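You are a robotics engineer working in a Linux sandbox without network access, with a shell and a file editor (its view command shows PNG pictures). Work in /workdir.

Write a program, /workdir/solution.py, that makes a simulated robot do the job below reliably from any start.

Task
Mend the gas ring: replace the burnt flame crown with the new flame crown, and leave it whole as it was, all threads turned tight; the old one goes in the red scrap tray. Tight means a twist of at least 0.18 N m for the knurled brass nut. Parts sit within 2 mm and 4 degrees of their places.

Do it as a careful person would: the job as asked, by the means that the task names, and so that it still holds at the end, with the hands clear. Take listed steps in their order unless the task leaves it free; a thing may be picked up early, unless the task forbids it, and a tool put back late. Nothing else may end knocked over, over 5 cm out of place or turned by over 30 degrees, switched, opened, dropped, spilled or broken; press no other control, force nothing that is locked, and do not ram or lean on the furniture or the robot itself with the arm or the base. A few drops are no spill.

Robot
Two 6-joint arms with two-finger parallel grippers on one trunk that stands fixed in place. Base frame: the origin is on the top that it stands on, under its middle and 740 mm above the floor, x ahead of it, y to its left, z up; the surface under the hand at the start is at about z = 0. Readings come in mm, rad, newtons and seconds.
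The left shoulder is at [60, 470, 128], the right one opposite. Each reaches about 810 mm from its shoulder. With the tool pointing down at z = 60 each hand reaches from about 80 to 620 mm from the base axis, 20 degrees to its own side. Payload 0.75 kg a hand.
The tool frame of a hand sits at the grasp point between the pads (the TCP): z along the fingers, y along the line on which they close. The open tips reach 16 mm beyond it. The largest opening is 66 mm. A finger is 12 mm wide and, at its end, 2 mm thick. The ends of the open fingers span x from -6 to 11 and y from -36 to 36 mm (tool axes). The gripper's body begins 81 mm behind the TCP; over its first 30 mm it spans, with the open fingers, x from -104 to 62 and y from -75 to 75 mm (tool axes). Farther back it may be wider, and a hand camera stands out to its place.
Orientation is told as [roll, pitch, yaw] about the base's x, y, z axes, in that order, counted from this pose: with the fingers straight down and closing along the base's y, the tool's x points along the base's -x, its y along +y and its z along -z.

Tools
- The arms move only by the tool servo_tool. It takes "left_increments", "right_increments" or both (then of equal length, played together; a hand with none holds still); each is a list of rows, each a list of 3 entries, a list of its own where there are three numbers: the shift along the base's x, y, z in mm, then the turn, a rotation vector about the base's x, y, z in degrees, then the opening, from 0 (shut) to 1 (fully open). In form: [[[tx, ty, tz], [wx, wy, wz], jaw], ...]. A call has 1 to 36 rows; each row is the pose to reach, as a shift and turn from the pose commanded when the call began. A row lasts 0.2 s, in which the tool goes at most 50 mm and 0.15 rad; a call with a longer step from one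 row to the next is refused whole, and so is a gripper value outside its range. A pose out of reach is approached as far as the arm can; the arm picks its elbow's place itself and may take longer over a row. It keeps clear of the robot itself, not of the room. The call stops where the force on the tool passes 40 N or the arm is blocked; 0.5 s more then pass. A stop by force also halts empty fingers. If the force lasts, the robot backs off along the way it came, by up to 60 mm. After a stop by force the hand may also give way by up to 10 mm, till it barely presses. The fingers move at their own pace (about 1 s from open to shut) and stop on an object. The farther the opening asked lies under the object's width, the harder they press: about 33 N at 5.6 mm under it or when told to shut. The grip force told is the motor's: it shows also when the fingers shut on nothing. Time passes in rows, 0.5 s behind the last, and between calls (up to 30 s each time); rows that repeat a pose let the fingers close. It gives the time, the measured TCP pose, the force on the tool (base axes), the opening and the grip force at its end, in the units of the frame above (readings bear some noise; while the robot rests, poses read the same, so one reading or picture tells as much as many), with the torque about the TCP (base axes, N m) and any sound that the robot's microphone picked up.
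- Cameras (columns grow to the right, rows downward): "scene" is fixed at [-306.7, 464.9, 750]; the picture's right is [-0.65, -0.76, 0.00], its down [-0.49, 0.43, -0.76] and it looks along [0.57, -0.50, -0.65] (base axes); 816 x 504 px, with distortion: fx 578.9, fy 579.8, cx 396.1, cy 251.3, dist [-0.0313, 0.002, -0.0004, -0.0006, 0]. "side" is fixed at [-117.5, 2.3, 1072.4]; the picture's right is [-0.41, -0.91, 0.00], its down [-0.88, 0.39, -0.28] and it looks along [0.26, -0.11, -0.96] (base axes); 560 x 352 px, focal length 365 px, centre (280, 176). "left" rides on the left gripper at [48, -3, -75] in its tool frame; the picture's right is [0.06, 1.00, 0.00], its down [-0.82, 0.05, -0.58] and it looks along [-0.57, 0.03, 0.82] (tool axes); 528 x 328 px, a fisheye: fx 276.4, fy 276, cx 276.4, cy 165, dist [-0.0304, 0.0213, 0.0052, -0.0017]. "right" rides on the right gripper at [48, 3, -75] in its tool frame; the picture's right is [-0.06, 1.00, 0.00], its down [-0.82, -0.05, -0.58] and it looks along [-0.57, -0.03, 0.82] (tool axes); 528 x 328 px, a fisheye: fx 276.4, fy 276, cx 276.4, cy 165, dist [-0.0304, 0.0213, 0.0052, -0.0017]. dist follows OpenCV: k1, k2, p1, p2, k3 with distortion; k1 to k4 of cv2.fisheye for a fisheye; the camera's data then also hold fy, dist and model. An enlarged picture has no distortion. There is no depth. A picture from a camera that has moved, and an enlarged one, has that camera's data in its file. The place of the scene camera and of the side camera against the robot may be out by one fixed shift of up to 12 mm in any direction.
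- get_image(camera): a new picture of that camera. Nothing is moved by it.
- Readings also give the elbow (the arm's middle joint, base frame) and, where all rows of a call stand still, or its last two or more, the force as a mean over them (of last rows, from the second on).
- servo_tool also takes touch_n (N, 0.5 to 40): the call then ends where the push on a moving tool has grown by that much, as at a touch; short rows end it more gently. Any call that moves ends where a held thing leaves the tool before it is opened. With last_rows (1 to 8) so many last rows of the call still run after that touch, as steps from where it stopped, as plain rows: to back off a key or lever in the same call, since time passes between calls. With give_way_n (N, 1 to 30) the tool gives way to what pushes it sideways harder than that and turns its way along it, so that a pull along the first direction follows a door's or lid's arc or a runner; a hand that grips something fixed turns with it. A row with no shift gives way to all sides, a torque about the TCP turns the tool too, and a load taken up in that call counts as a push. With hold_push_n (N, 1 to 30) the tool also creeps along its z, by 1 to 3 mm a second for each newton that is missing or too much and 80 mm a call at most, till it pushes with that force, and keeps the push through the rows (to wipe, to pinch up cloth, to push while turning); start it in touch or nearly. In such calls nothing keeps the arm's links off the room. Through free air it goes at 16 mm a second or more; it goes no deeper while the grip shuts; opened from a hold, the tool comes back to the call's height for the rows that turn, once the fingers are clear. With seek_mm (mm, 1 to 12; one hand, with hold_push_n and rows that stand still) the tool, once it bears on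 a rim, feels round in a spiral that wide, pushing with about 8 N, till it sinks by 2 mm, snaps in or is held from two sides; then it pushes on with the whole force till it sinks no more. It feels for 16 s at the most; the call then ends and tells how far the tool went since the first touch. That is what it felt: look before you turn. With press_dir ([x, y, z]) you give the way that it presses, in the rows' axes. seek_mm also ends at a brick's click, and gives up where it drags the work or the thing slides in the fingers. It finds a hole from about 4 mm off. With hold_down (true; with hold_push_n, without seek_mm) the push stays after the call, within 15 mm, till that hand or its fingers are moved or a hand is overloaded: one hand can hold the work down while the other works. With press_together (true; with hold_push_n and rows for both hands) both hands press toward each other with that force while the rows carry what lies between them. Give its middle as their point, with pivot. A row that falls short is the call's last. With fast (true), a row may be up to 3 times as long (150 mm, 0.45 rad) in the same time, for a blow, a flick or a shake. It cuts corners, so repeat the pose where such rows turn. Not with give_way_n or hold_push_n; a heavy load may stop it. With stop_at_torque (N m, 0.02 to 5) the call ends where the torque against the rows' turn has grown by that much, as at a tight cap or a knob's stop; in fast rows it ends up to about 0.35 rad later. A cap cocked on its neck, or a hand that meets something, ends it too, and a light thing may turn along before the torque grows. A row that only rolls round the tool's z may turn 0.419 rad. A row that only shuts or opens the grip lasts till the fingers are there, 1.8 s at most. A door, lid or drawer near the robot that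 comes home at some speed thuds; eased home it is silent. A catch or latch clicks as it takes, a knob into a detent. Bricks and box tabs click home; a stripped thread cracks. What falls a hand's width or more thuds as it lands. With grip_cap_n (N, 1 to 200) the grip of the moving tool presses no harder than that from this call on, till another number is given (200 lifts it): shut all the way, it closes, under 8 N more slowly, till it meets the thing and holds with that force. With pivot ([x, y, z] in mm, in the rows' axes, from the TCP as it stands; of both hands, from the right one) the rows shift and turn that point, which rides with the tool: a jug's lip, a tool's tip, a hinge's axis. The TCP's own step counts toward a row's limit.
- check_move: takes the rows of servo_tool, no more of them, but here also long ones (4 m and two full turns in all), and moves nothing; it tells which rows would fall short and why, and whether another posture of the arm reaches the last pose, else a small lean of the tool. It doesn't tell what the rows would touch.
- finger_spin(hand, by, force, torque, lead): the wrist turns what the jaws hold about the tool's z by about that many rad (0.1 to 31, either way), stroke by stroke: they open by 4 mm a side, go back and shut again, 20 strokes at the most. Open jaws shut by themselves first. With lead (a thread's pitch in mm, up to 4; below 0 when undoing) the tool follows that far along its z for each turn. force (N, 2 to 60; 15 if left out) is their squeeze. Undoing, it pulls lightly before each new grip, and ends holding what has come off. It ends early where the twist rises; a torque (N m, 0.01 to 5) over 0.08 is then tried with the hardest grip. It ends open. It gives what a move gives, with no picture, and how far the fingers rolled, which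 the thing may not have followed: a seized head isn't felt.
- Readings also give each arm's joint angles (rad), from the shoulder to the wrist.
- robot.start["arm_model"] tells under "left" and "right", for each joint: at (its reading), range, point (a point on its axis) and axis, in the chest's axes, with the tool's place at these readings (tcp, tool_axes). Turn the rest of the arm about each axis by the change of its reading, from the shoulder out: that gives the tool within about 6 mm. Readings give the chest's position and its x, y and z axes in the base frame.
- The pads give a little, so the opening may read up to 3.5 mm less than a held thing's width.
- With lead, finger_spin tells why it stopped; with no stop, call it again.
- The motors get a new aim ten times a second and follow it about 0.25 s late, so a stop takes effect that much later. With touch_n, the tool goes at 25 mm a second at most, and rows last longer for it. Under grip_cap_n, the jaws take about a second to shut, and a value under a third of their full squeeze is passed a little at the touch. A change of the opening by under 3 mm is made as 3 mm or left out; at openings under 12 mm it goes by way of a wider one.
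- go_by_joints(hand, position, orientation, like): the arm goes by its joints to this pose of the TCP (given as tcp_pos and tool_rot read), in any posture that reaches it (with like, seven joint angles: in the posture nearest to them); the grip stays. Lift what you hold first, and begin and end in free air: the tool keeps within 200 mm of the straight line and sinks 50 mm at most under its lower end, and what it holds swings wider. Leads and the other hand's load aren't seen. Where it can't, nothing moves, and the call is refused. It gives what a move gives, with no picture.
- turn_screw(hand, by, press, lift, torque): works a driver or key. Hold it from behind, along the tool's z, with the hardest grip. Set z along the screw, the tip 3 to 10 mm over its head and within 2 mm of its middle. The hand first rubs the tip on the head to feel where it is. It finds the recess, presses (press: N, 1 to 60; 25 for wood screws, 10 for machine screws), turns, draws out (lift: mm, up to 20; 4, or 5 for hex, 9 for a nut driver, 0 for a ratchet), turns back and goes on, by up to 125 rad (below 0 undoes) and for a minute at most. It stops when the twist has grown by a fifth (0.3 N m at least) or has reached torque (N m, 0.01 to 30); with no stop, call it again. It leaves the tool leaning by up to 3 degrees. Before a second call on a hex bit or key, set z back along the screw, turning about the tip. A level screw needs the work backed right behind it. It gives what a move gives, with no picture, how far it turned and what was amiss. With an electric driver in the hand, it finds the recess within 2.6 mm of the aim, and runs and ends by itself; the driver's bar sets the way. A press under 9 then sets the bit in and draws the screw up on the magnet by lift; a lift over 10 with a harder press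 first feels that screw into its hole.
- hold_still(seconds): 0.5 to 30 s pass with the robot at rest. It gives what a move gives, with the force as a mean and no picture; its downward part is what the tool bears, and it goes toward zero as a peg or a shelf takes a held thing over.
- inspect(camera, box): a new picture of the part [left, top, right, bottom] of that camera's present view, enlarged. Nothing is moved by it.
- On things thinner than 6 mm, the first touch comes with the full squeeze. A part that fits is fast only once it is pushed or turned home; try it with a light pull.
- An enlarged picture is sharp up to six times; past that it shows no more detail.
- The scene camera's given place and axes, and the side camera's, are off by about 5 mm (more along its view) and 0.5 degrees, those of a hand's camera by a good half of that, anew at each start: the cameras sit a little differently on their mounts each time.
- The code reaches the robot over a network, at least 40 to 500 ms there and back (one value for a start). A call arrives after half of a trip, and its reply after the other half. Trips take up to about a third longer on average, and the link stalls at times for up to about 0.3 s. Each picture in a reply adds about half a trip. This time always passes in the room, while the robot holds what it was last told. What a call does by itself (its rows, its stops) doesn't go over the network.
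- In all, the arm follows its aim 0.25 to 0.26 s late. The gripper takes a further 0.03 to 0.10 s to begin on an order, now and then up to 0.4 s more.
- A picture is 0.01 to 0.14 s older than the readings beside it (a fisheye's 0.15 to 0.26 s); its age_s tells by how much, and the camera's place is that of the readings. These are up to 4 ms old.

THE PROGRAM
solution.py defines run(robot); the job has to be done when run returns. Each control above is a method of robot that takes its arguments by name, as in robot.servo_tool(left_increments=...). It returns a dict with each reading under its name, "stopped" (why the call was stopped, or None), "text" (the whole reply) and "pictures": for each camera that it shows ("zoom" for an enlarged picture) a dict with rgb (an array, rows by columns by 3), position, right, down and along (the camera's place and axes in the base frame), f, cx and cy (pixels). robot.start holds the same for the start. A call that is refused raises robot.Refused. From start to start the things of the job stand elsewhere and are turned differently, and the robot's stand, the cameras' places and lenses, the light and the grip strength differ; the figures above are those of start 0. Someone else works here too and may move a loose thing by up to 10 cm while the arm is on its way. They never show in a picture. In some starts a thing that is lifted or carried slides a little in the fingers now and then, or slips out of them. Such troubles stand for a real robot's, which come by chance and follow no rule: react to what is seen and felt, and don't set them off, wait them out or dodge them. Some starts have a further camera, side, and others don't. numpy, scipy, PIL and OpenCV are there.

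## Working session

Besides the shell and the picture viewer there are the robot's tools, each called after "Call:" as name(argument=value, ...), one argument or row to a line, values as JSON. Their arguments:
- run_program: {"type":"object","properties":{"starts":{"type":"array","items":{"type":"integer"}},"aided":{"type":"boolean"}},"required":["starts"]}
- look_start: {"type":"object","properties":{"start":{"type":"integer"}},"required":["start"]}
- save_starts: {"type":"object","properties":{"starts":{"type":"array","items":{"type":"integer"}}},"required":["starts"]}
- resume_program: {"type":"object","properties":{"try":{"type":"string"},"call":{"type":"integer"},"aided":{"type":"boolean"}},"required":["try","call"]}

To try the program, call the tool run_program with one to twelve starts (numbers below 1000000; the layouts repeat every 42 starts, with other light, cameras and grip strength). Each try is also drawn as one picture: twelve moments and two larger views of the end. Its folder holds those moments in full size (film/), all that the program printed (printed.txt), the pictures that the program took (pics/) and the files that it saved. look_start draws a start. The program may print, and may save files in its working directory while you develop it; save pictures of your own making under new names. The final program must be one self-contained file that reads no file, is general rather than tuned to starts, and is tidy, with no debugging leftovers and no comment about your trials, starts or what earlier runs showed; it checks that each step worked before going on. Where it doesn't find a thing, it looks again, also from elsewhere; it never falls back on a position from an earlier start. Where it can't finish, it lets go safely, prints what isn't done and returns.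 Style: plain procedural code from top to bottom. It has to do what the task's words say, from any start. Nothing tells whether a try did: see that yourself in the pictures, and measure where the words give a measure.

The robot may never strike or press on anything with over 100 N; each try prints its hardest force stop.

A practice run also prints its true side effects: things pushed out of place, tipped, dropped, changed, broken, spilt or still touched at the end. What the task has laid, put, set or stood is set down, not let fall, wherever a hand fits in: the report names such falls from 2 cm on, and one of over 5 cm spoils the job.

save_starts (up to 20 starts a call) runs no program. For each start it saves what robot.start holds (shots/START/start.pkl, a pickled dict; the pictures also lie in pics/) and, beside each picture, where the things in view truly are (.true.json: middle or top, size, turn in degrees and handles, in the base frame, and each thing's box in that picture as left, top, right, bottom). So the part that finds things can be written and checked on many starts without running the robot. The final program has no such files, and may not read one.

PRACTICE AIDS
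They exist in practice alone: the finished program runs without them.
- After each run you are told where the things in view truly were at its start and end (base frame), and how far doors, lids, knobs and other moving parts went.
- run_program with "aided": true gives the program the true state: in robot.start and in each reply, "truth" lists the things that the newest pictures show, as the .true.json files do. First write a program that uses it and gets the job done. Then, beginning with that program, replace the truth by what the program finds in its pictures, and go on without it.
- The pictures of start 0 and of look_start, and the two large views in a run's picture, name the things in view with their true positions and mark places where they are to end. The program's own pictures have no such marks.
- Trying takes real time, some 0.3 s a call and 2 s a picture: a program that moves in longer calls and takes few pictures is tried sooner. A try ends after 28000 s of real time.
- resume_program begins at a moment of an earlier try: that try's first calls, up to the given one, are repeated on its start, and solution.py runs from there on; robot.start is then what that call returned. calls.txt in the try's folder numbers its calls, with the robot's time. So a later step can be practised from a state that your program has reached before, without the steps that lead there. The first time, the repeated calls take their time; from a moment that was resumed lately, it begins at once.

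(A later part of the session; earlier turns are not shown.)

```bash
cd /workdir; ls; ls dev; cat dev/p5.py
```

```text
dev
pics
runs
shots
solution.py
start0
an1.py
base.py
build.sh
bundle.py
creep.py
debug.py
drop.py
drop2.py
ed.py
exp1.py
exp2.py
exp3.py
exp4.py
exp5.py
final_off.py
fit1.py
fit2.py
fit3.py
fit3.txt
fit4.py
fit5.py
fit6.py
flip.py
g6.pkl
geo.py
gf.json
heading.py
lg.py
lint.py
m1.png
margins.py
mkresume.py
mont.py
near.py
nuteval.py
nuth.py
nutset.py
obs3.pkl
obs4.pkl
offs.py
old
p1.py
p2.py
p3.py
p4.py
p5.py
p6.py
plot.py
prog.py
r.py
s.py
shim.py
slips.py
steps.py
sum.sh
supbias.py
supeval.py
supset.pkl
t.py
table.py
tips.py
tobs.py
tspot.py
vis.py

# ---------------------------------------------------------------- looking

CLOSE_BOX = [176, 0, 376, 200]
CELL = 3


def take_view(job, camera, box=None):
    robot = job['robot']
    reply = robot.inspect(camera=camera, box=box) if box else robot.get_image(camera=camera)
    view = as_view(reply['pictures']['zoom' if box else camera])
    if camera in job['mount']:
        view['frame'] = tool_pose(job, camera) @ job['mount'][camera]
    return view


def fixed_views(job):
    return [take_view(job, camera) for camera in job['fixed cameras']]


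def best_fit(results):
    return max(results, key=lambda result: result[1])


def find_mount(job, hand):
    """Work out where the camera sits on the hand from how it sees the fingers."""
    view = take_view(job, hand, [126, 0, 426, 300])
    view['frame'] = inv(tool_pose(job, hand)) @ view['frame']
    view['rgb'] = np.repeat(view['rgb'].max(2, keepdims=True), 3, 2)
    fingers, slack = finger_shape(job['reading'][hand + '_width']), [4, 4, 4, 0.3, 0.3, 0.3]
    frame, share, _ = best_fit(fit([view], fingers, np.eye(4), [], slack, (24, 12, 6, 4), pose((x, y, 2)))
                               for x in (-6, 0, 6) for y in (-3, 3))
    require(share > 0.6, f'the {hand} camera does not see its fingers')
    job['mount'][hand] = inv(frame) @ view['frame']


def over_seat(job, name):
    return job['pose'][name][2, 3] - SEAT[name]


def centred(job, name):
    return job['on'].get(name) == 'base' and np.hypot(*job['pose'][name][:2, 3]) < 2


def seated(job, name):
    """Whether a part lies in its place on the base; for the nut, anywhere along its thread."""
    return (centred(job, name) and tilt_of(job['pose'][name]) < 4
            and -2 < over_seat(job, name) < 2 + THREAD * (name == 'nut'))


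def surroundings(job, *names):
    """The fingers and all known things but the named ones, as (shape, pose) pairs."""
    return ([(finger_shape(job['reading'][hand + '_width']), tool_pose(job, hand)) for hand in HANDS]
            + [(SHAPE[other], where(job, other)) for other in job['on'] if known(job, other) and other not in names])


def assembly(job, name, without=()):
    """The shape of a thing with its seated parts, and their surroundings. A crown's teeth would only mislead."""
    parts = [part for part in load(job, name) if seated(job, part) and 'crown' not in part and part not in without]
    shape = joined(SHAPE[name], *[placed(SHAPE[part], job['pose'][part]) for part in parts])
    return shape, surroundings(job, name, *parts)


def askew(name, frame):
    """Whether a thing on the table is seen tilted by more than the errors of arm and picture explain."""
    return tilt_of(frame) > (45 if name == 'nut' else 14)


def countersunk(view, frame):
    """Whether the nut has its underside up, where the dark bore is wider."""
    angle = np.radians(np.arange(0, 360, 15))
    circles = [np.c_[r * np.cos(angle), r * np.sin(angle), np.full(24, HEIGHT['nut'])] for r in (3.8, 5.3)]
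    inner, outer = sample(view['rgb'], project(view, carry(frame, circles)))[..., 0]
    return np.mean(inner < 0.72 * outer) > 0.5


def trim_arm(job, hand, frame):
    """A thing that stands flat on the table shows the arm's error. Returns its corrected pose."""
    before = tool_pose(job, hand)
    tilt = np.degrees(np.cross(frame[:3, 2], UP))
    rise = -(moved(before, np.r_[0, 0, 0, tilt]) @ inv(before) @ frame)[2, 3]
    job['trim'][hand] += carry(pose(turn=(0, 0, -polar(job, hand, before)[1])), [(0, 0, rise), tilt])
    return tool_pose(job, hand) @ inv(before) @ frame


def turns(name, limit=180):
    """The turns, up to a limit either way, in which a thing looks different."""
    angles = np.arange(0, REPEAT[name], 5) - REPEAT[name] // 10 * 5
    return angles[abs(angles) <= limit]


def locate(job, views, name, places, radius):
    """The best fit of a thing that lies, perhaps askew, within radius of one of these places."""
    shape, others = assembly(job, name)
    scored = [pair for place in places
              for pair in sorted(sweep(views[0], shape, place, radius, turns(name)), key=lambda pair: -pair[0])[:2]]
    return best_fit(fit(views, shape, start, others, [5, 5, 5, 8, 8, 5], (16, 10, 6, 4))
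                    for start in places[:1] + likeliest(scored, 24))


def follow(job, views, name, rises):
    """Measure a part near its last place, also so many mm higher or lower. Tells whether it was seen."""
    guess = where(job, name)
    result = fit(views, SHAPE[name], guess, surroundings(job, name), [2, 2, 2, 2, 2, 2])
    if result[1] < 0.55:
        result = best_fit([result, locate(job, views, name, [moved(guess, rise * UP) for rise in rises], 12)])
    if result[1] > 0.3:
        note(job, name, job['on'][name], result[0])
    return result[1] > 0.3


def see_part(job, views, name):
    """Measure how a part lies on the base or in the tray. In its seat it can only shift, and the nut only rise."""
    body, others, rise = job['on'][name], surroundings(job, name), np.clip(over_seat(job, name), 0, THREAD)
    require_found(job, name, follow(job, views, name, (0, -3, 3)))
    if name == 'nut' and centred(job, name):
        place, slack = pose((SEAT[name] + rise) * UP), [0.1, 0.1, 3, 0.01, 0.01, 2]
    elif seated(job, name):
        place, slack = upright(job['pose'][name], SEAT[name]), [1, 1, 0.01, 0.01, 0.01, 2]
    else:
        return
    note(job, name, body, fit(views, SHAPE[name], where(job, body) @ place, others, slack, (12, 6, 4))[0])


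def see_body(job, hand, views, name, radius, loose):
    """Measure where a thing on the table stands, and with that the arm's error. Loose parts only help to find it."""
    shape, others = assembly(job, name)
    guess, tilt = where(job, name), 0.2 if name in ('tray', 'cap', 'nut') else 3
    slack, reaches = [10, 10, 10, tilt, tilt, 5], (20, 10, 6, 4)
    best = fit(views, shape, guess, others, slack, reaches)
    for span in (radius, 15):
        if best[1] < 0.7:
            starts = likeliest(sweep(views[0], shape, best[0] if best[1] > 0.4 else guess, span, turns(name, 40)), 3)
            best = best_fit([best] + [fit(views, shape, start, others, slack, reaches) for start in starts])
    frame, share, _ = best
    if name == 'base' and share > 0.3:
        note(job, name, 'table', frame)
        shape, others = assembly(job, name, loose)
        frame, share, _ = fit(views, shape, frame, others, slack, reaches[1:])
    require_found(job, name, share > 0.45)
    if name == 'nut' and not askew(name, frame) and countersunk(views[1], frame):
        frame = frame @ pose(HEIGHT[name] * UP) @ DOWN
    note(job, name, 'table', frame if askew(name, frame) else trim_arm(job, hand, frame))


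def observe(job, hand, name=None, radius=30):
    """Look with a hand's camera at what the hand holds, and at a thing that is within radius of its last place."""
    views = [take_view(job, hand), take_view(job, hand, CLOSE_BOX)]
    for held in load(job, hand):
        follow(job, views, held, (0, -4, -8, -12))
    if name:
        body = name if job['on'][name] == 'table' else job['on'][name]
        see_body(job, hand, views, body, radius, ('cap', 'support', name))
        for view in views:
            view['frame'] = tool_pose(job, hand) @ job['mount'][hand]
        if name != body:
            see_part(job, views, name)
    return views


def paint_seen(view, points):
    """The paint that the picture shows at each point, judged against the green of the table; -1 out of sight."""
    tints = tint(view['rgb'])
    green = np.minimum(-tints[..., 1], tints[..., 2])
    tints += tint(PAINT[TABLE]) - np.median(tints[green > np.percentile(green, 80)], 0)
    seen = cv2.remap(tints, project(view, points).astype(np.float32), None, cv2.INTER_LINEAR, borderValue=[np.nan] * 3)
    distance = np.linalg.norm(seen[..., None, :] - tint(PAINT[:FINGER]), axis=-1)
    return np.where(np.isnan(seen[..., 0]), -1, distance.argmin(-1))


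def blobs(view, name):
    """The likeliest places for a thing: patches of its paint and size with bare table round them."""
    grid = np.dstack(np.meshgrid(np.arange(-30, 660, CELL), np.arange(-630, 630, CELL), 40 if name == 'base' else 10))
    paint = paint_seen(view, grid)
    ticks = np.arange(-(2 * RADIUS[name] // CELL), 2 * RADIUS[name] // CELL + 1) * CELL
    radius = np.hypot(*np.meshgrid(ticks, ticks)) / RADIUS[name]
    score = np.ones(paint.shape, np.float32)
    for wanted, zone in ((COLOUR[name], np.clip(4.4 - 4 * radius, 0, 1)), (TABLE, abs(radius - 1.6) < 0.3)):
        score *= cv2.filter2D(np.float32(paint == wanted), -1, zone / zone.sum(), borderType=cv2.BORDER_CONSTANT)
    peaks = (score >= cv2.dilate(score, np.ones((9, 9)))) & (score > 0.02)
    return likeliest(zip(score[peaks], map(pose, grid[peaks] * [1, 1, 0])), 4, 1.5 * RADIUS[name])


def postures(name, place):
    """The ways in which a thing can lie at a place on the table: flat, and the nut also on its side."""
    side = pose((-HEIGHT['nut'] / 2, 0, WIDTH['nut'] / 2), (0, 90, 0))
    return [place] + [place @ pose(turn=heading * UP) @ side for heading in range(0, 180, 20) if name == 'nut']


def slants(name, place):
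    """The ways in which a round part can lean on a low thing, or on the base, near a place."""
    return [upright(place, height) @ pose(turn=heading * UP) @ pose(turn=(0, tilt, 0)) @ pose(-HEIGHT[name] / 2 * UP)
            for tilt in (20, 35, 50) for height in (20, 56, 72) for heading in range(0, 360, 30)]


def best_quarter(job, views, frame):
    """Only the pipe tells the quarter turns of the base apart: the pose that explains the most edges."""
    shape, others = assembly(job, 'base')
    results = [fit(views, shape, frame @ pose(turn=angle * UP), others, np.ones(6), (4,)) for angle in QUARTERS]
    return max(results, key=lambda result: (result[1] - 0.4) * result[2])[0]


def note_found(job, views, name, frame):
    """Note a thing that has turned up, with what it lies on."""
    if name == 'base':
        frame = best_quarter(job, views, frame)
    note(job, name, 'table', frame if askew(name, frame) else upright(frame))
    for body, floor in (('base', 20), ('tray', -20)) if name in SEAT else ():
        if np.hypot(*gap(where(job, body), frame)[:2]) < RADIUS[body] - 18 and frame[2, 3] > floor:
            note(job, name, body, frame)


def spot(job, camera, name):
    """Look for a thing on all the table that a camera sees, and check its shape in enlarged pictures."""
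    view = take_view(job, camera)
    shape, others = assembly(job, name)
    size = np.array(view['rgb'].shape[1::-1])
    lookalikes = [where(job, other) for other in ('cap', 'nut', 'new crown') if known(job, other)]
    for place in blobs(view, name):
        guess = place @ pose(turn=yaw_of(job['pose'].get(name, place)) * UP)
        pixels = project(view, carry(guess, RADIUS[name] * np.r_[np.eye(3), -np.eye(3)]))
        side = int(np.clip(1.6 * np.ptp(pixels, axis=0).max(), 120, size.min()))
        corner = np.clip(pixels.mean(0) - side / 2, 0, size - side).astype(int)
        zoom = take_view(job, camera, np.r_[corner, corner + side].tolist())
        starts = [start for posture in postures(name, guess)
                  for start in likeliest(sweep(zoom, shape, posture, 10 + RADIUS[name] / 3, turns(name)), 4)]
        frame, share, count = best_fit(fit([zoom], shape, start, others, [10, 10, 8, 3, 3, 5])
                                       for start in [guess] + starts)
        apart = all(np.linalg.norm(gap(frame, other)[:3]) > 25 for other in lookalikes)
        if apart and share > 0.5 and count > (300 if name == 'base' else 40):
            return note_found(job, [zoom], name, frame)


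def spot_near(job, name, centre, rolls):
    """Look from above for a thing round a known place, where it may also lie on or lean against another."""
    place = upright(where(job, centre))
    hand = min(HANDS, key=lambda side: polar(job, side, place)[0])
    use(job, hand)
    tools = [at_height(aimed(job, hand, place[:3, 3], roll) @ pose((60, 0, 0)), CARRY_HEIGHT + 30) for roll in rolls]
    travel(job, hand, easiest(job, hand, tools))
    places = postures(name, place) + [upright(place, height) for height in range(11, 80, 11) if name in SEAT]
    views = observe(job, hand)
    frame, share, _ = locate(job, views, name, places, 110)
    if share < 0.65 and RADIUS[name] <= RADIUS['cap']:
        leaning = locate(job, views, name, slants(name, place), 90)
        frame, share = leaning[:2] if leaning[1] > 0.65 else (frame, share)
    if share > 0.45:
        note_found(job, views, name, frame)
        observe(job, hand, name)


def search(job, name):
    """Find a lost thing: round its last place, with the fixed cameras, from several places, and last on the base."""
    if name == job['just lost']:
        job['just lost'] = None
        spot_near(job, name, name, ROLLS)
    for camera in job['fixed cameras']:
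        if not known(job, name):
            use(job, None)
            spot(job, camera, name)
    for x, y, roll in [(x, y, roll) for roll in (0, 120, -120) for x, y in ((260, 360), (200, 150), (420, 400))]:
        for hand, side in zip(HANDS, (1, -1)):
            if not known(job, name):
                use(job, hand)
                travel(job, hand, aimed(job, hand, (x, side * y, 250), side * roll))
                spot(job, hand, name)
    for rolls in np.split(ROLLS, 3):
        if not known(job, name) and name in SEAT and known(job, 'base'):
            spot_near(job, name, 'base', rolls)
    require(known(job, name), f'the {name} is nowhere to be seen')
```

```bash
cd /workdir; cat dev/p6.py
```

```text
# ---------------------------------------------------------------- picking and placing

ENTRY = {'support': 6, 'new crown': 8, 'cap': 21, 'nut': 6}
PAD_MIDDLE = 2
HAND_OUTLINE = [(x, y * side, z) for side in (-1, 1) for x, y, z in
                ((0, 60, 0), (-20, 85, -28), (20, 85, -28), (-80, 35, -85), (-115, 30, -85), (70, 25, -65))]
WORK_AREA = np.mgrid[60:331:10, -400:401:10, 0:1].reshape(3, -1).T


def choose_arm(job, *names):
    """The hand, and the least lean, with which all these things are in reach."""
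    frames = [where(job, name) for name in names if name != 'table']
    hand = min(HANDS, key=lambda side: max(polar(job, side, frame)[0] for frame in frames))
    leans = np.arange(-20, 41, 10)
    strains = [max(strain(job, hand, aimed(job, hand, frame[:3, 3], 0, lean)) for frame in frames) for lean in leans]
    return hand, leans[np.argmin(abs(leans) / 5 + strains)]


def grip_pose(job, hand, name, roll=0, lean=0):
    """Where the tool has to be to take a thing: the support by one of its ribs, a round part across its middle."""
    frame = where(job, name)
    if name == 'support':
        return frame @ pose(turn=roll * UP) @ pose((33, 0, 36)) @ DOWN
    dip = max(abs(lean) / 12 - 5 * np.hypot(*frame[:2, 2]), 0)  # of a leaning fingertip's corner
    tips = frame[:3, 3] + (frame[:3, 2] - UP) * HEIGHT[name] / 2 + UP * (1.2 + WIDTH[name] / 40 + dip)
    return aimed(job, hand, tips, roll, lean) @ pose((-PAD_MIDDLE, 0, 0))


def crowding(job, name, tools, views):
    """A cost for each pose: for having the hand near other things, or where no view shows bare table behind it."""
    points = np.array([carry(tool, HAND_OUTLINE) for tool in tools])
    cost = 20 * np.all([paint_seen(view, points) != TABLE for view in views], 0)
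    for other in set(load(job, 'table')) - {name}:
        x, y, z = np.moveaxis(points - where(job, other)[:3, 3], -1, 0)
        cost += 150 * ((np.hypot(x, y) < RADIUS[other]) & (z < HEIGHT[other] + 10))
    return cost.sum(1)


def choose_way(job, hand, name, leans, views):
    """An easy roll and one of these leans, which take the thing squarely, leave the hand room and haven't failed."""
    ways = [(roll, lean) for roll in (QUARTERS if name == 'support' else ROLLS) for lean in leans]
    tools = np.array([grip_pose(job, hand, name, *way) for way in ways])
    holds = DOWN @ inv(tools) @ where(job, name)
    cost = np.array([effort(job, hand, tool) + 5000 * max(abs(hold[1, 2]) - 0.1, 0) + 5 * tilt_of(hold)
                     + 150 * sum(np.linalg.norm(gap(tool, failed)) < 25 for failed in job['failed grips'])
                     for tool, hold in zip(tools, holds)])
    outward = tools[:, :2, 3] - where(job, job['on'][name])[:2, 3]
    if name == 'support':
        cost += 100 * np.maximum(28 - np.linalg.norm(outward, axis=1), 0)  # a rib that ends over the nut
    elif job['on'][name] == 'table':
        cost += crowding(job, name, tools, views)
    else:
        cost += 10 * abs(np.sum(tools[:, :2, 1] * outward, 1))  # on base or tray there is most room along the rim
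    return ways[np.argmin(cost)]


def reach_round(job, hand, name, leans):
    """Bring the open fingers round a thing, looking again on the way down, and shut them."""
    use(job, hand)
    views = fixed_views(job)
    job['jaw'][hand] = 1.0
    for radius in (110, 30):
        way = choose_way(job, hand, name, leans, views)
        travel(job, hand, at_height(grip_pose(job, hand, name, *way), CARRY_HEIGHT))
        observe(job, hand, name, radius)
    job['failed grips'].append(grip_pose(job, hand, name, *way))  # till it holds
    settle(job, hand, moved(grip_pose(job, hand, name, *way), 26 * UP), 2)
    observe(job, hand, name)
    job['jaw'][hand] = min((WIDTH[name] + 14) / FULL_OPENING, 1.0)
    settle(job, hand, moved(grip_pose(job, hand, name, *way), 14 * UP), 1)
    glide(job, hand, moved(grip_pose(job, hand, name, *way), 5 * UP))
    settle(job, hand, grip_pose(job, hand, name, *way), 1)
    observe(job, hand, name)
    settle(job, hand, grip_pose(job, hand, name, *way), 0.8)
    take_hold(job, hand, name)
    job['failed grips'].clear()


def take_hold(job, hand, name):
    set_jaw(job, hand, 0)
    require(grips(job, hand, name), f'the fingers did not close on the {name}')


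def lift(job, hand, name):
    """Draw a gripped part straight up, in short steps till it is clear."""
    start = tool_pose(job, hand)
    body, frame = job['on'][name], where(job, name)
    note(job, name, hand, frame)
    for _ in range(14):
        error = gap(tool_pose(job, hand), start)
        if error[2] < -20:
            break
        servo(job, hand, [np.r_[5 * UP, 0, 0, 0] + swing(job, hand, error[:3] * [0.7, 0.7, 0])])
        if push(job, hand) < -11:
            sink(job, hand, start, 99)
            note(job, name, body, frame)
            require(False, f'the {name} does not come off')
    settle(job, hand, at_height(start, CARRY_HEIGHT), 4)


def sink(job, hand, target, free):
    """Lower the tool in short steps till it bears on something, steering while it is `free` mm above the target."""
    start = max(job['reading'][hand + '_wrist_force'][2], 1.5)
    for _ in range(30):
        error = gap(tool_pose(job, hand), target)
        steer = swing(job, hand, error[:3] * [0.8, 0.8, 0]) * (-error[2] > free)
        servo(job, hand, [np.r_[-2.5 * UP, 0, 0, 0] + steer])
        if job['reading'][hand + '_wrist_force'][2] > start + 5:
            break
    return tool_pose(job, hand)[2, 3] - target[2, 3]


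def let_go(job, hand, name, body):
    """Leave a part that bears on something."""
    note(job, name, body, where(job, name))
    servo(job, hand, [np.r_[4 * UP, 0, 0, 0]])
    set_jaw(job, hand, WIDTH[name] + 14)
    settle(job, hand, moved(tool_pose(job, hand), 35 * UP), 4)
    set_jaw(job, hand, FULL_OPENING)


def carry_pose(job, hand, name, frame):
    """The easiest tool pose that has the held part at a pose; a round part may be turned about its axis."""
    angles = [0] if name == 'support' else range(0, 360, 15)
    return easiest(job, hand, [frame @ pose(turn=angle * UP) @ inv(job['pose'][name]) for angle in angles])


def free_spot(job, hand, name, taken):
    """A place on the table near the base and in easy reach, away from all known things and the points taken."""
    base = where(job, 'base')
    blocks = [(where(job, other)[:3, 3], RADIUS[other]) for other in load(job, 'table')]
    blocks += [(carry(base, (140, 0, 0)), 35), (np.zeros(3), 105)] + [(point, 0) for point in taken]
    room = np.min([np.linalg.norm(WORK_AREA - centre, axis=1) - radius for centre, radius in blocks], 0)
    reach = np.linalg.norm((WORK_AREA - job['shoulder'][hand])[:, :2], axis=1)
    cramped = np.maximum(max(RADIUS[name], 35) + 30 - room, 0) + abs(reach - np.clip(reach, 235, 480))
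    shifts = WORK_AREA - base[:3, 3]
    return moved(base, shifts[np.argmin(np.linalg.norm(shifts, axis=1) + 20 * cramped)])


def bare_spot(job, hand, name):
    """Carry a part over a free place that hasn't been tried yet, and see that nothing has come to lie there."""
    taken = list(job['places tried'])
    ticks = np.arange(-RADIUS[name] - 20, RADIUS[name] + 21, CELL)
    square = np.dstack(np.meshgrid(ticks, ticks, 0))
    for _ in range(4):
        frame = free_spot(job, hand, name, taken)
        tool = carry_pose(job, hand, name, frame)
        travel(job, hand, at_height(tool if tilt_of(tool) > 125 else aimed(job, hand, frame[:3, 3]), CARRY_HEIGHT))
        view, grid = observe(job, hand)[0], carry(frame, square)
        odd = (paint_seen(view, grid) > TABLE) & (np.linalg.norm(square, axis=2) < ticks[-1])
        odd[odd] = first_hits(view, surroundings(job), project(view, grid[odd]))[1] == TABLE
        odd = cv2.erode(np.uint8(odd), np.ones((2, 2))) > 0
        if odd.sum() < 12:
            job['places tried'].append(frame[:3, 3])
            return frame
        taken += list(grid[odd])
    require(False, 'there is no free place on the table')


def set_down(job, hand, name, goal):
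    if goal == 'tray':
        travel(job, hand, at_height(carry_pose(job, hand, name, where(job, goal)), CARRY_HEIGHT))
        observe(job, hand, goal, 110)
        travel(job, hand, carry_pose(job, hand, name, moved(where(job, goal), 45 * UP)))
        observe(job, hand, goal)
        frame = moved(where(job, goal), 4 * UP)
    else:
        frame = bare_spot(job, hand, name)
    target = carry_pose(job, hand, name, frame)
    settle(job, hand, moved(target, 14 * UP), 3)
    require(abs(sink(job, hand, target, 99)) < 12, f'the {name} does not come down flat')
    let_go(job, hand, name, goal)


def tip_over(job, hand, name):
    """Set a part down leaning so far that it tips onto its next side. A sideways lean keeps the wrist bent."""
    place = bare_spot(job, hand, name)[:3, 3]
    tools = [aimed(job, hand, place + 12 * UP, roll, 42) for roll in ROLLS if 60 <= abs(roll) <= 120]
    cost = crowding(job, name, tools, fixed_views(job)) + [effort(job, hand, tool) for tool in tools]
    target = tools[np.argmin(cost)]
    travel(job, hand, moved(target, 16 * UP))
    sink(job, hand, target, 99)
    let_go(job, hand, name, 'table')
    lose(job, name)
    search(job, name)


def seat_pose(job, hand, name, above=0):
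    """The tool pose that has the held part so far above where it comes to rest on the base."""
    height = SEAT[name] + THREAD * (name == 'nut') + above
    return carry_pose(job, hand, name, where(job, 'base') @ pose(height * UP))


def put_on(job, hand, name):
    """Line a part up over its seat by sight and lower it; where it lands on an edge, lift it and line it up anew."""
    for radius in (110, 30):
        travel(job, hand, at_height(seat_pose(job, hand, name), CARRY_HEIGHT))
        observe(job, hand, 'base', radius)
    for _ in range(5):
        for above, within in ((14, 1.5), (5, 0.8)):
            settle(job, hand, seat_pose(job, hand, name, ENTRY[name] + above), within)
            observe(job, hand, 'base')
        settle(job, hand, seat_pose(job, hand, name, ENTRY[name] + 3), 0.4)
        sink(job, hand, seat_pose(job, hand, name), ENTRY[name] - 2)
        observe(job, hand, 'base')
        if abs(gap(tool_pose(job, hand), seat_pose(job, hand, name))[2]) < 2:
            let_go(job, hand, name, 'base')
            return
        servo(job, hand, [np.r_[15 * UP, 0, 0, 0]])
    require(False, f'the {name} does not go into its seat')

# ---------------------------------------------------------------- turning the nut

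STROKE = 300
CLEAR_OF_NUT = 38
TIGHT = 0.18


def roll_wrist(job, hand, angle, rise=0, pace=22, **options):
    """Turn the last joint alone; a positive angle is anticlockwise from above."""
    axis = job['roll axis'][hand]
    servo(job, hand, np.linspace(0, np.r_[0, 0, rise, axis * angle], int(abs(angle) / pace) + 2)[1:], **options)


def find_roll_axis(job, hand, end):
    """The sagging tool isn't where it is commanded: learn the commanded axis from how free rolls wobble."""
    job['roll axis'][hand] = -tool_pose(job, hand)[:3, 2]
    for roll, gain, pace in ((-end, 1, 8), (0, 1, 22), (end, 0.5, 22)):
        before = tool_pose(job, hand)
        roll_wrist(job, hand, roll - roll_of(job, hand, before), pace=pace)
        after = tool_pose(job, hand)
        turn = (after @ inv(before))[:3, :3] - np.eye(3)
        job['roll axis'][hand] = unit(job['roll axis'][hand] - gain * np.linalg.pinv(turn, 0.1) @ turn @ after[:3, 2])


def wind_up(job, hand, roll):
    """Bring the hand over the nut with its wrist rolled to where a stroke begins."""
    use(job, hand)
    for radius in (110, 30):
        travel(job, hand, at_height(grip_pose(job, hand, 'nut'), CARRY_HEIGHT))
        observe(job, hand, 'nut', radius)
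    settle(job, hand, at_height(grip_pose(job, hand, 'nut'), 125), 2)
    find_roll_axis(job, hand, roll)
    set_jaw(job, hand, CLEAR_OF_NUT)
    settle(job, hand, aimed(job, hand, where(job, 'nut')[:3, 3] + 20 * UP, roll), 2)


def grip_nut(job, hand, aside=0, above=3.2):
    """Centre the open fingers on the nut at the wrist's present roll, and shut them."""
    observe(job, hand, 'nut')
    require(seated(job, 'nut'), 'the nut is not on its stud')
    roll = roll_of(job, hand, tool_pose(job, hand))
    settle(job, hand, aimed(job, hand, where(job, 'nut')[:3, 3] + above * UP, roll) @ pose((-aside, 0, 0)), 0.9)
    take_hold(job, hand, 'nut')


def twist_steps(job, hand, angle, count):
    """Roll in short steps while the fingers keep their hold: the torque (N m) against each step."""
    twists = []
    while len(twists) < count and job['reading'][hand + '_width'] > 23:
        roll_wrist(job, hand, angle)
        twists.append(np.sign(angle) * np.dot(job['reading'][hand + '_moment'], tool_pose(job, hand)[:3, 2]))
    return twists


def wrench(job, hand, sense):
    """A short, hard turn with the nut in the middle of the pads: the twist it bore, less the wrist's friction."""
    friction = np.mean(twist_steps(job, hand, 1.5 * sense, 4))
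    grip_nut(job, hand, 1.5)
    height = tool_pose(job, hand)[2, 3]
    twists = twist_steps(job, hand, 2.5 * sense, 13)
    set_jaw(job, hand, CLEAR_OF_NUT)
    settle(job, hand, at_height(tool_pose(job, hand), height + 1.5), 1.5)  # the arm sags toward the cap as it turns
    return np.convolve(twists + [0], np.ones(3) / 3).max() - friction


def unscrew(job, hand):
    """Undo the nut stroke by stroke till it is seen at the top of its thread, and take a fresh grip on it."""
    wind_up(job, hand, -STROKE / 2)
    if over_seat(job, 'nut') < 1.5:
        wrench(job, hand, 1)
    for _ in range(12):
        roll_wrist(job, hand, -STROKE / 2 - roll_of(job, hand, tool_pose(job, hand)))
        grip_nut(job, hand)
        roll_wrist(job, hand, STROKE, 0.8)
        set_jaw(job, hand, CLEAR_OF_NUT)
        if over_seat(job, 'nut') > THREAD - 0.4:
            break
    roll_wrist(job, hand, -STROKE / 2)
    grip_nut(job, hand, PAD_MIDDLE, 1.5)
    require(over_seat(job, 'nut') > THREAD - 1.5, 'the nut does not come loose')


def tighten(job, hand):
    """Wrench the seated nut with fresh grips till it has borne clearly more than the twist that is asked."""
    twists = []
    while len(twists) < 7 and sum(twist > TIGHT + 0.03 for twist in twists) < 3:
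        twists.append(wrench(job, hand, -1))
    require(sorted(twists)[-2] > TIGHT, f'the nut bore only {max(twists):.2f} N m')


def screw_on(job, hand):
    """Run the nut down stroke by stroke till it is felt and seen on the cap, and tighten it."""
    wind_up(job, hand, STROKE / 2)
    for _ in range(16):
        grip_nut(job, hand)
        roll_wrist(job, hand, -STROKE, -0.8, 22 if over_seat(job, 'nut') > 2 else 9, stop_at_torque=0.12)
        stopped = job['reading']['stopped']
        set_jaw(job, hand, CLEAR_OF_NUT)
        if not stopped:
            roll_wrist(job, hand, STROKE)
            continue
        wind_up(job, hand, STROKE / 2)
        observe(job, hand, 'nut')
        if over_seat(job, 'nut') < 1.2:
            return tighten(job, hand)
    require(False, 'the nut does not run down its thread')

# ---------------------------------------------------------------- the job

STEPS = [('support', 'table'), ('nut', 'table'), ('cap', 'table'), ('old crown', 'tray'),
         ('new crown', 'base'), ('cap', 'base'), ('nut', 'base'), ('support', 'base')]


def arrived(job, name, goal):
    frame = job['pose'][name]
    if goal == 'base':
        return seated(job, name) and (name != 'support' or np.hypot(*frame[:2, 3]) < 1.4 and abs(yaw_of(frame)) < 2.5)
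    return job['on'][name] == goal and (goal == 'table' or frame[2, 3] < 9)


def pick_up(job, name, goal):
    """Take a part from wherever it lies; one that is overturned, so that it can be tipped over afterwards."""
    hand, lean = choose_arm(job, name, goal)
    tilt = tilt_of(where(job, name))
    x, y, z = carry(inv(where(job, 'base')) @ where(job, name), HEIGHT[name] / 2 * UP)
    require_found(job, name, z > 40 or np.hypot(x, y) > 85, 'seems to lie under the ring, out of reach')
    if name == 'nut' and seated(job, name):
        unscrew(job, hand)
    else:
        leans = [lean] if tilt < 15 else range(-30, 31, 15) if tilt < 75 else [0] if tilt < 120 else [-30]
        reach_round(job, hand, name, leans)
        require(name != 'nut' or not seated(job, name), 'the nut is still on its thread')
    lift(job, hand, name)


def put_away(job, name, goal):
    hand = job['on'][name]
    if tilt_of(DOWN @ job['pose'][name]) > 60:
        tip_over(job, hand, name)
    elif goal == 'base':
        put_on(job, hand, name)
    else:
        set_down(job, hand, name, goal)


def bring(job, name, goal):
    """One step of the job, from wherever the part is now."""
    for hand in HANDS:
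        if hand not in job['mount']:
            park(job, hand)
            find_mount(job, hand)
    for thing in ('base', 'tray', 'new crown', name):
        search(job, thing)
    if not arrived(job, name, goal):
        if job['on'][name] not in HANDS:
            pick_up(job, name, goal)
        put_away(job, name, goal)
        observe(job, job['busy'], name)
        require(arrived(job, name, goal), f'the {name} does not lie right')
    if (name, goal) == ('nut', 'base'):
        screw_on(job, choose_arm(job, name)[0])


def back_off(job):
    """After a trouble: open the fingers unless they carry something, and rise."""
    for hand in HANDS:
        if not load(job, hand):
            set_jaw(job, hand, job['reading'][hand + '_width'] + 10)
        tool = tool_pose(job, hand)
        glide(job, hand, at_height(tool, max(tool[2, 3], CARRY_HEIGHT)))
        if not load(job, hand):
            set_jaw(job, hand, FULL_OPENING)


def manage(job, name, goal):
    """Try a step a few times, backing off after each trouble. Tells whether it is done."""
    for attempt in range(10):
        try:
            if attempt:
                back_off(job)
            bring(job, name, goal)
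            return True
        except (RuntimeError, job['robot'].Refused) as trouble:
            print(f'Bringing the {name} to the {goal}: {trouble}.')
    return False


def clear_hands(job):
    """Set down what is still held, and take the arm away from the work."""
    for _ in range(3):
        try:
            back_off(job)
            for name in load(job, job['busy']):
                put_away(job, name, 'table')
            return use(job, None)
        except (RuntimeError, job['robot'].Refused) as trouble:
            print(f'Clearing the hands: {trouble}.')
    print('Not done: the hands are not clear.')


def mend(job):
    steps = list(STEPS)
    while steps and manage(job, *steps[0]):
        del steps[0]
    clear_hands(job)
    for name, goal in steps:
        print(f'Not done: bringing the {name} to the {goal}.')
    if not steps:
        print('The gas ring is mended.')


def run(robot):
    chest = np.array(robot.start['chest position'])
    stack = ('old crown', 'cap', 'nut', 'support')
    job = {'robot': robot, 'reading': robot.start, 'busy': None, 'jaw': dict.fromkeys(HANDS, 1.0),
           'shoulder': {hand: chest + robot.start['arm_model'][hand]['point'][1] for hand in HANDS},
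           'mount': {}, 'trim': {hand: np.zeros((2, 3)) for hand in HANDS}, 'roll axis': dict.fromkeys(HANDS, UP),
           'fixed cameras': [camera for camera in ('side', 'scene') if camera in robot.start['pictures']],
           'lost': {'base', 'tray', 'new crown'}, 'just lost': None, 'places tried': [], 'failed grips': [],
           'on': dict.fromkeys(stack, 'base'), 'pose': {name: pose(SEAT[name] * UP) for name in stack}}
    mend(job)
```

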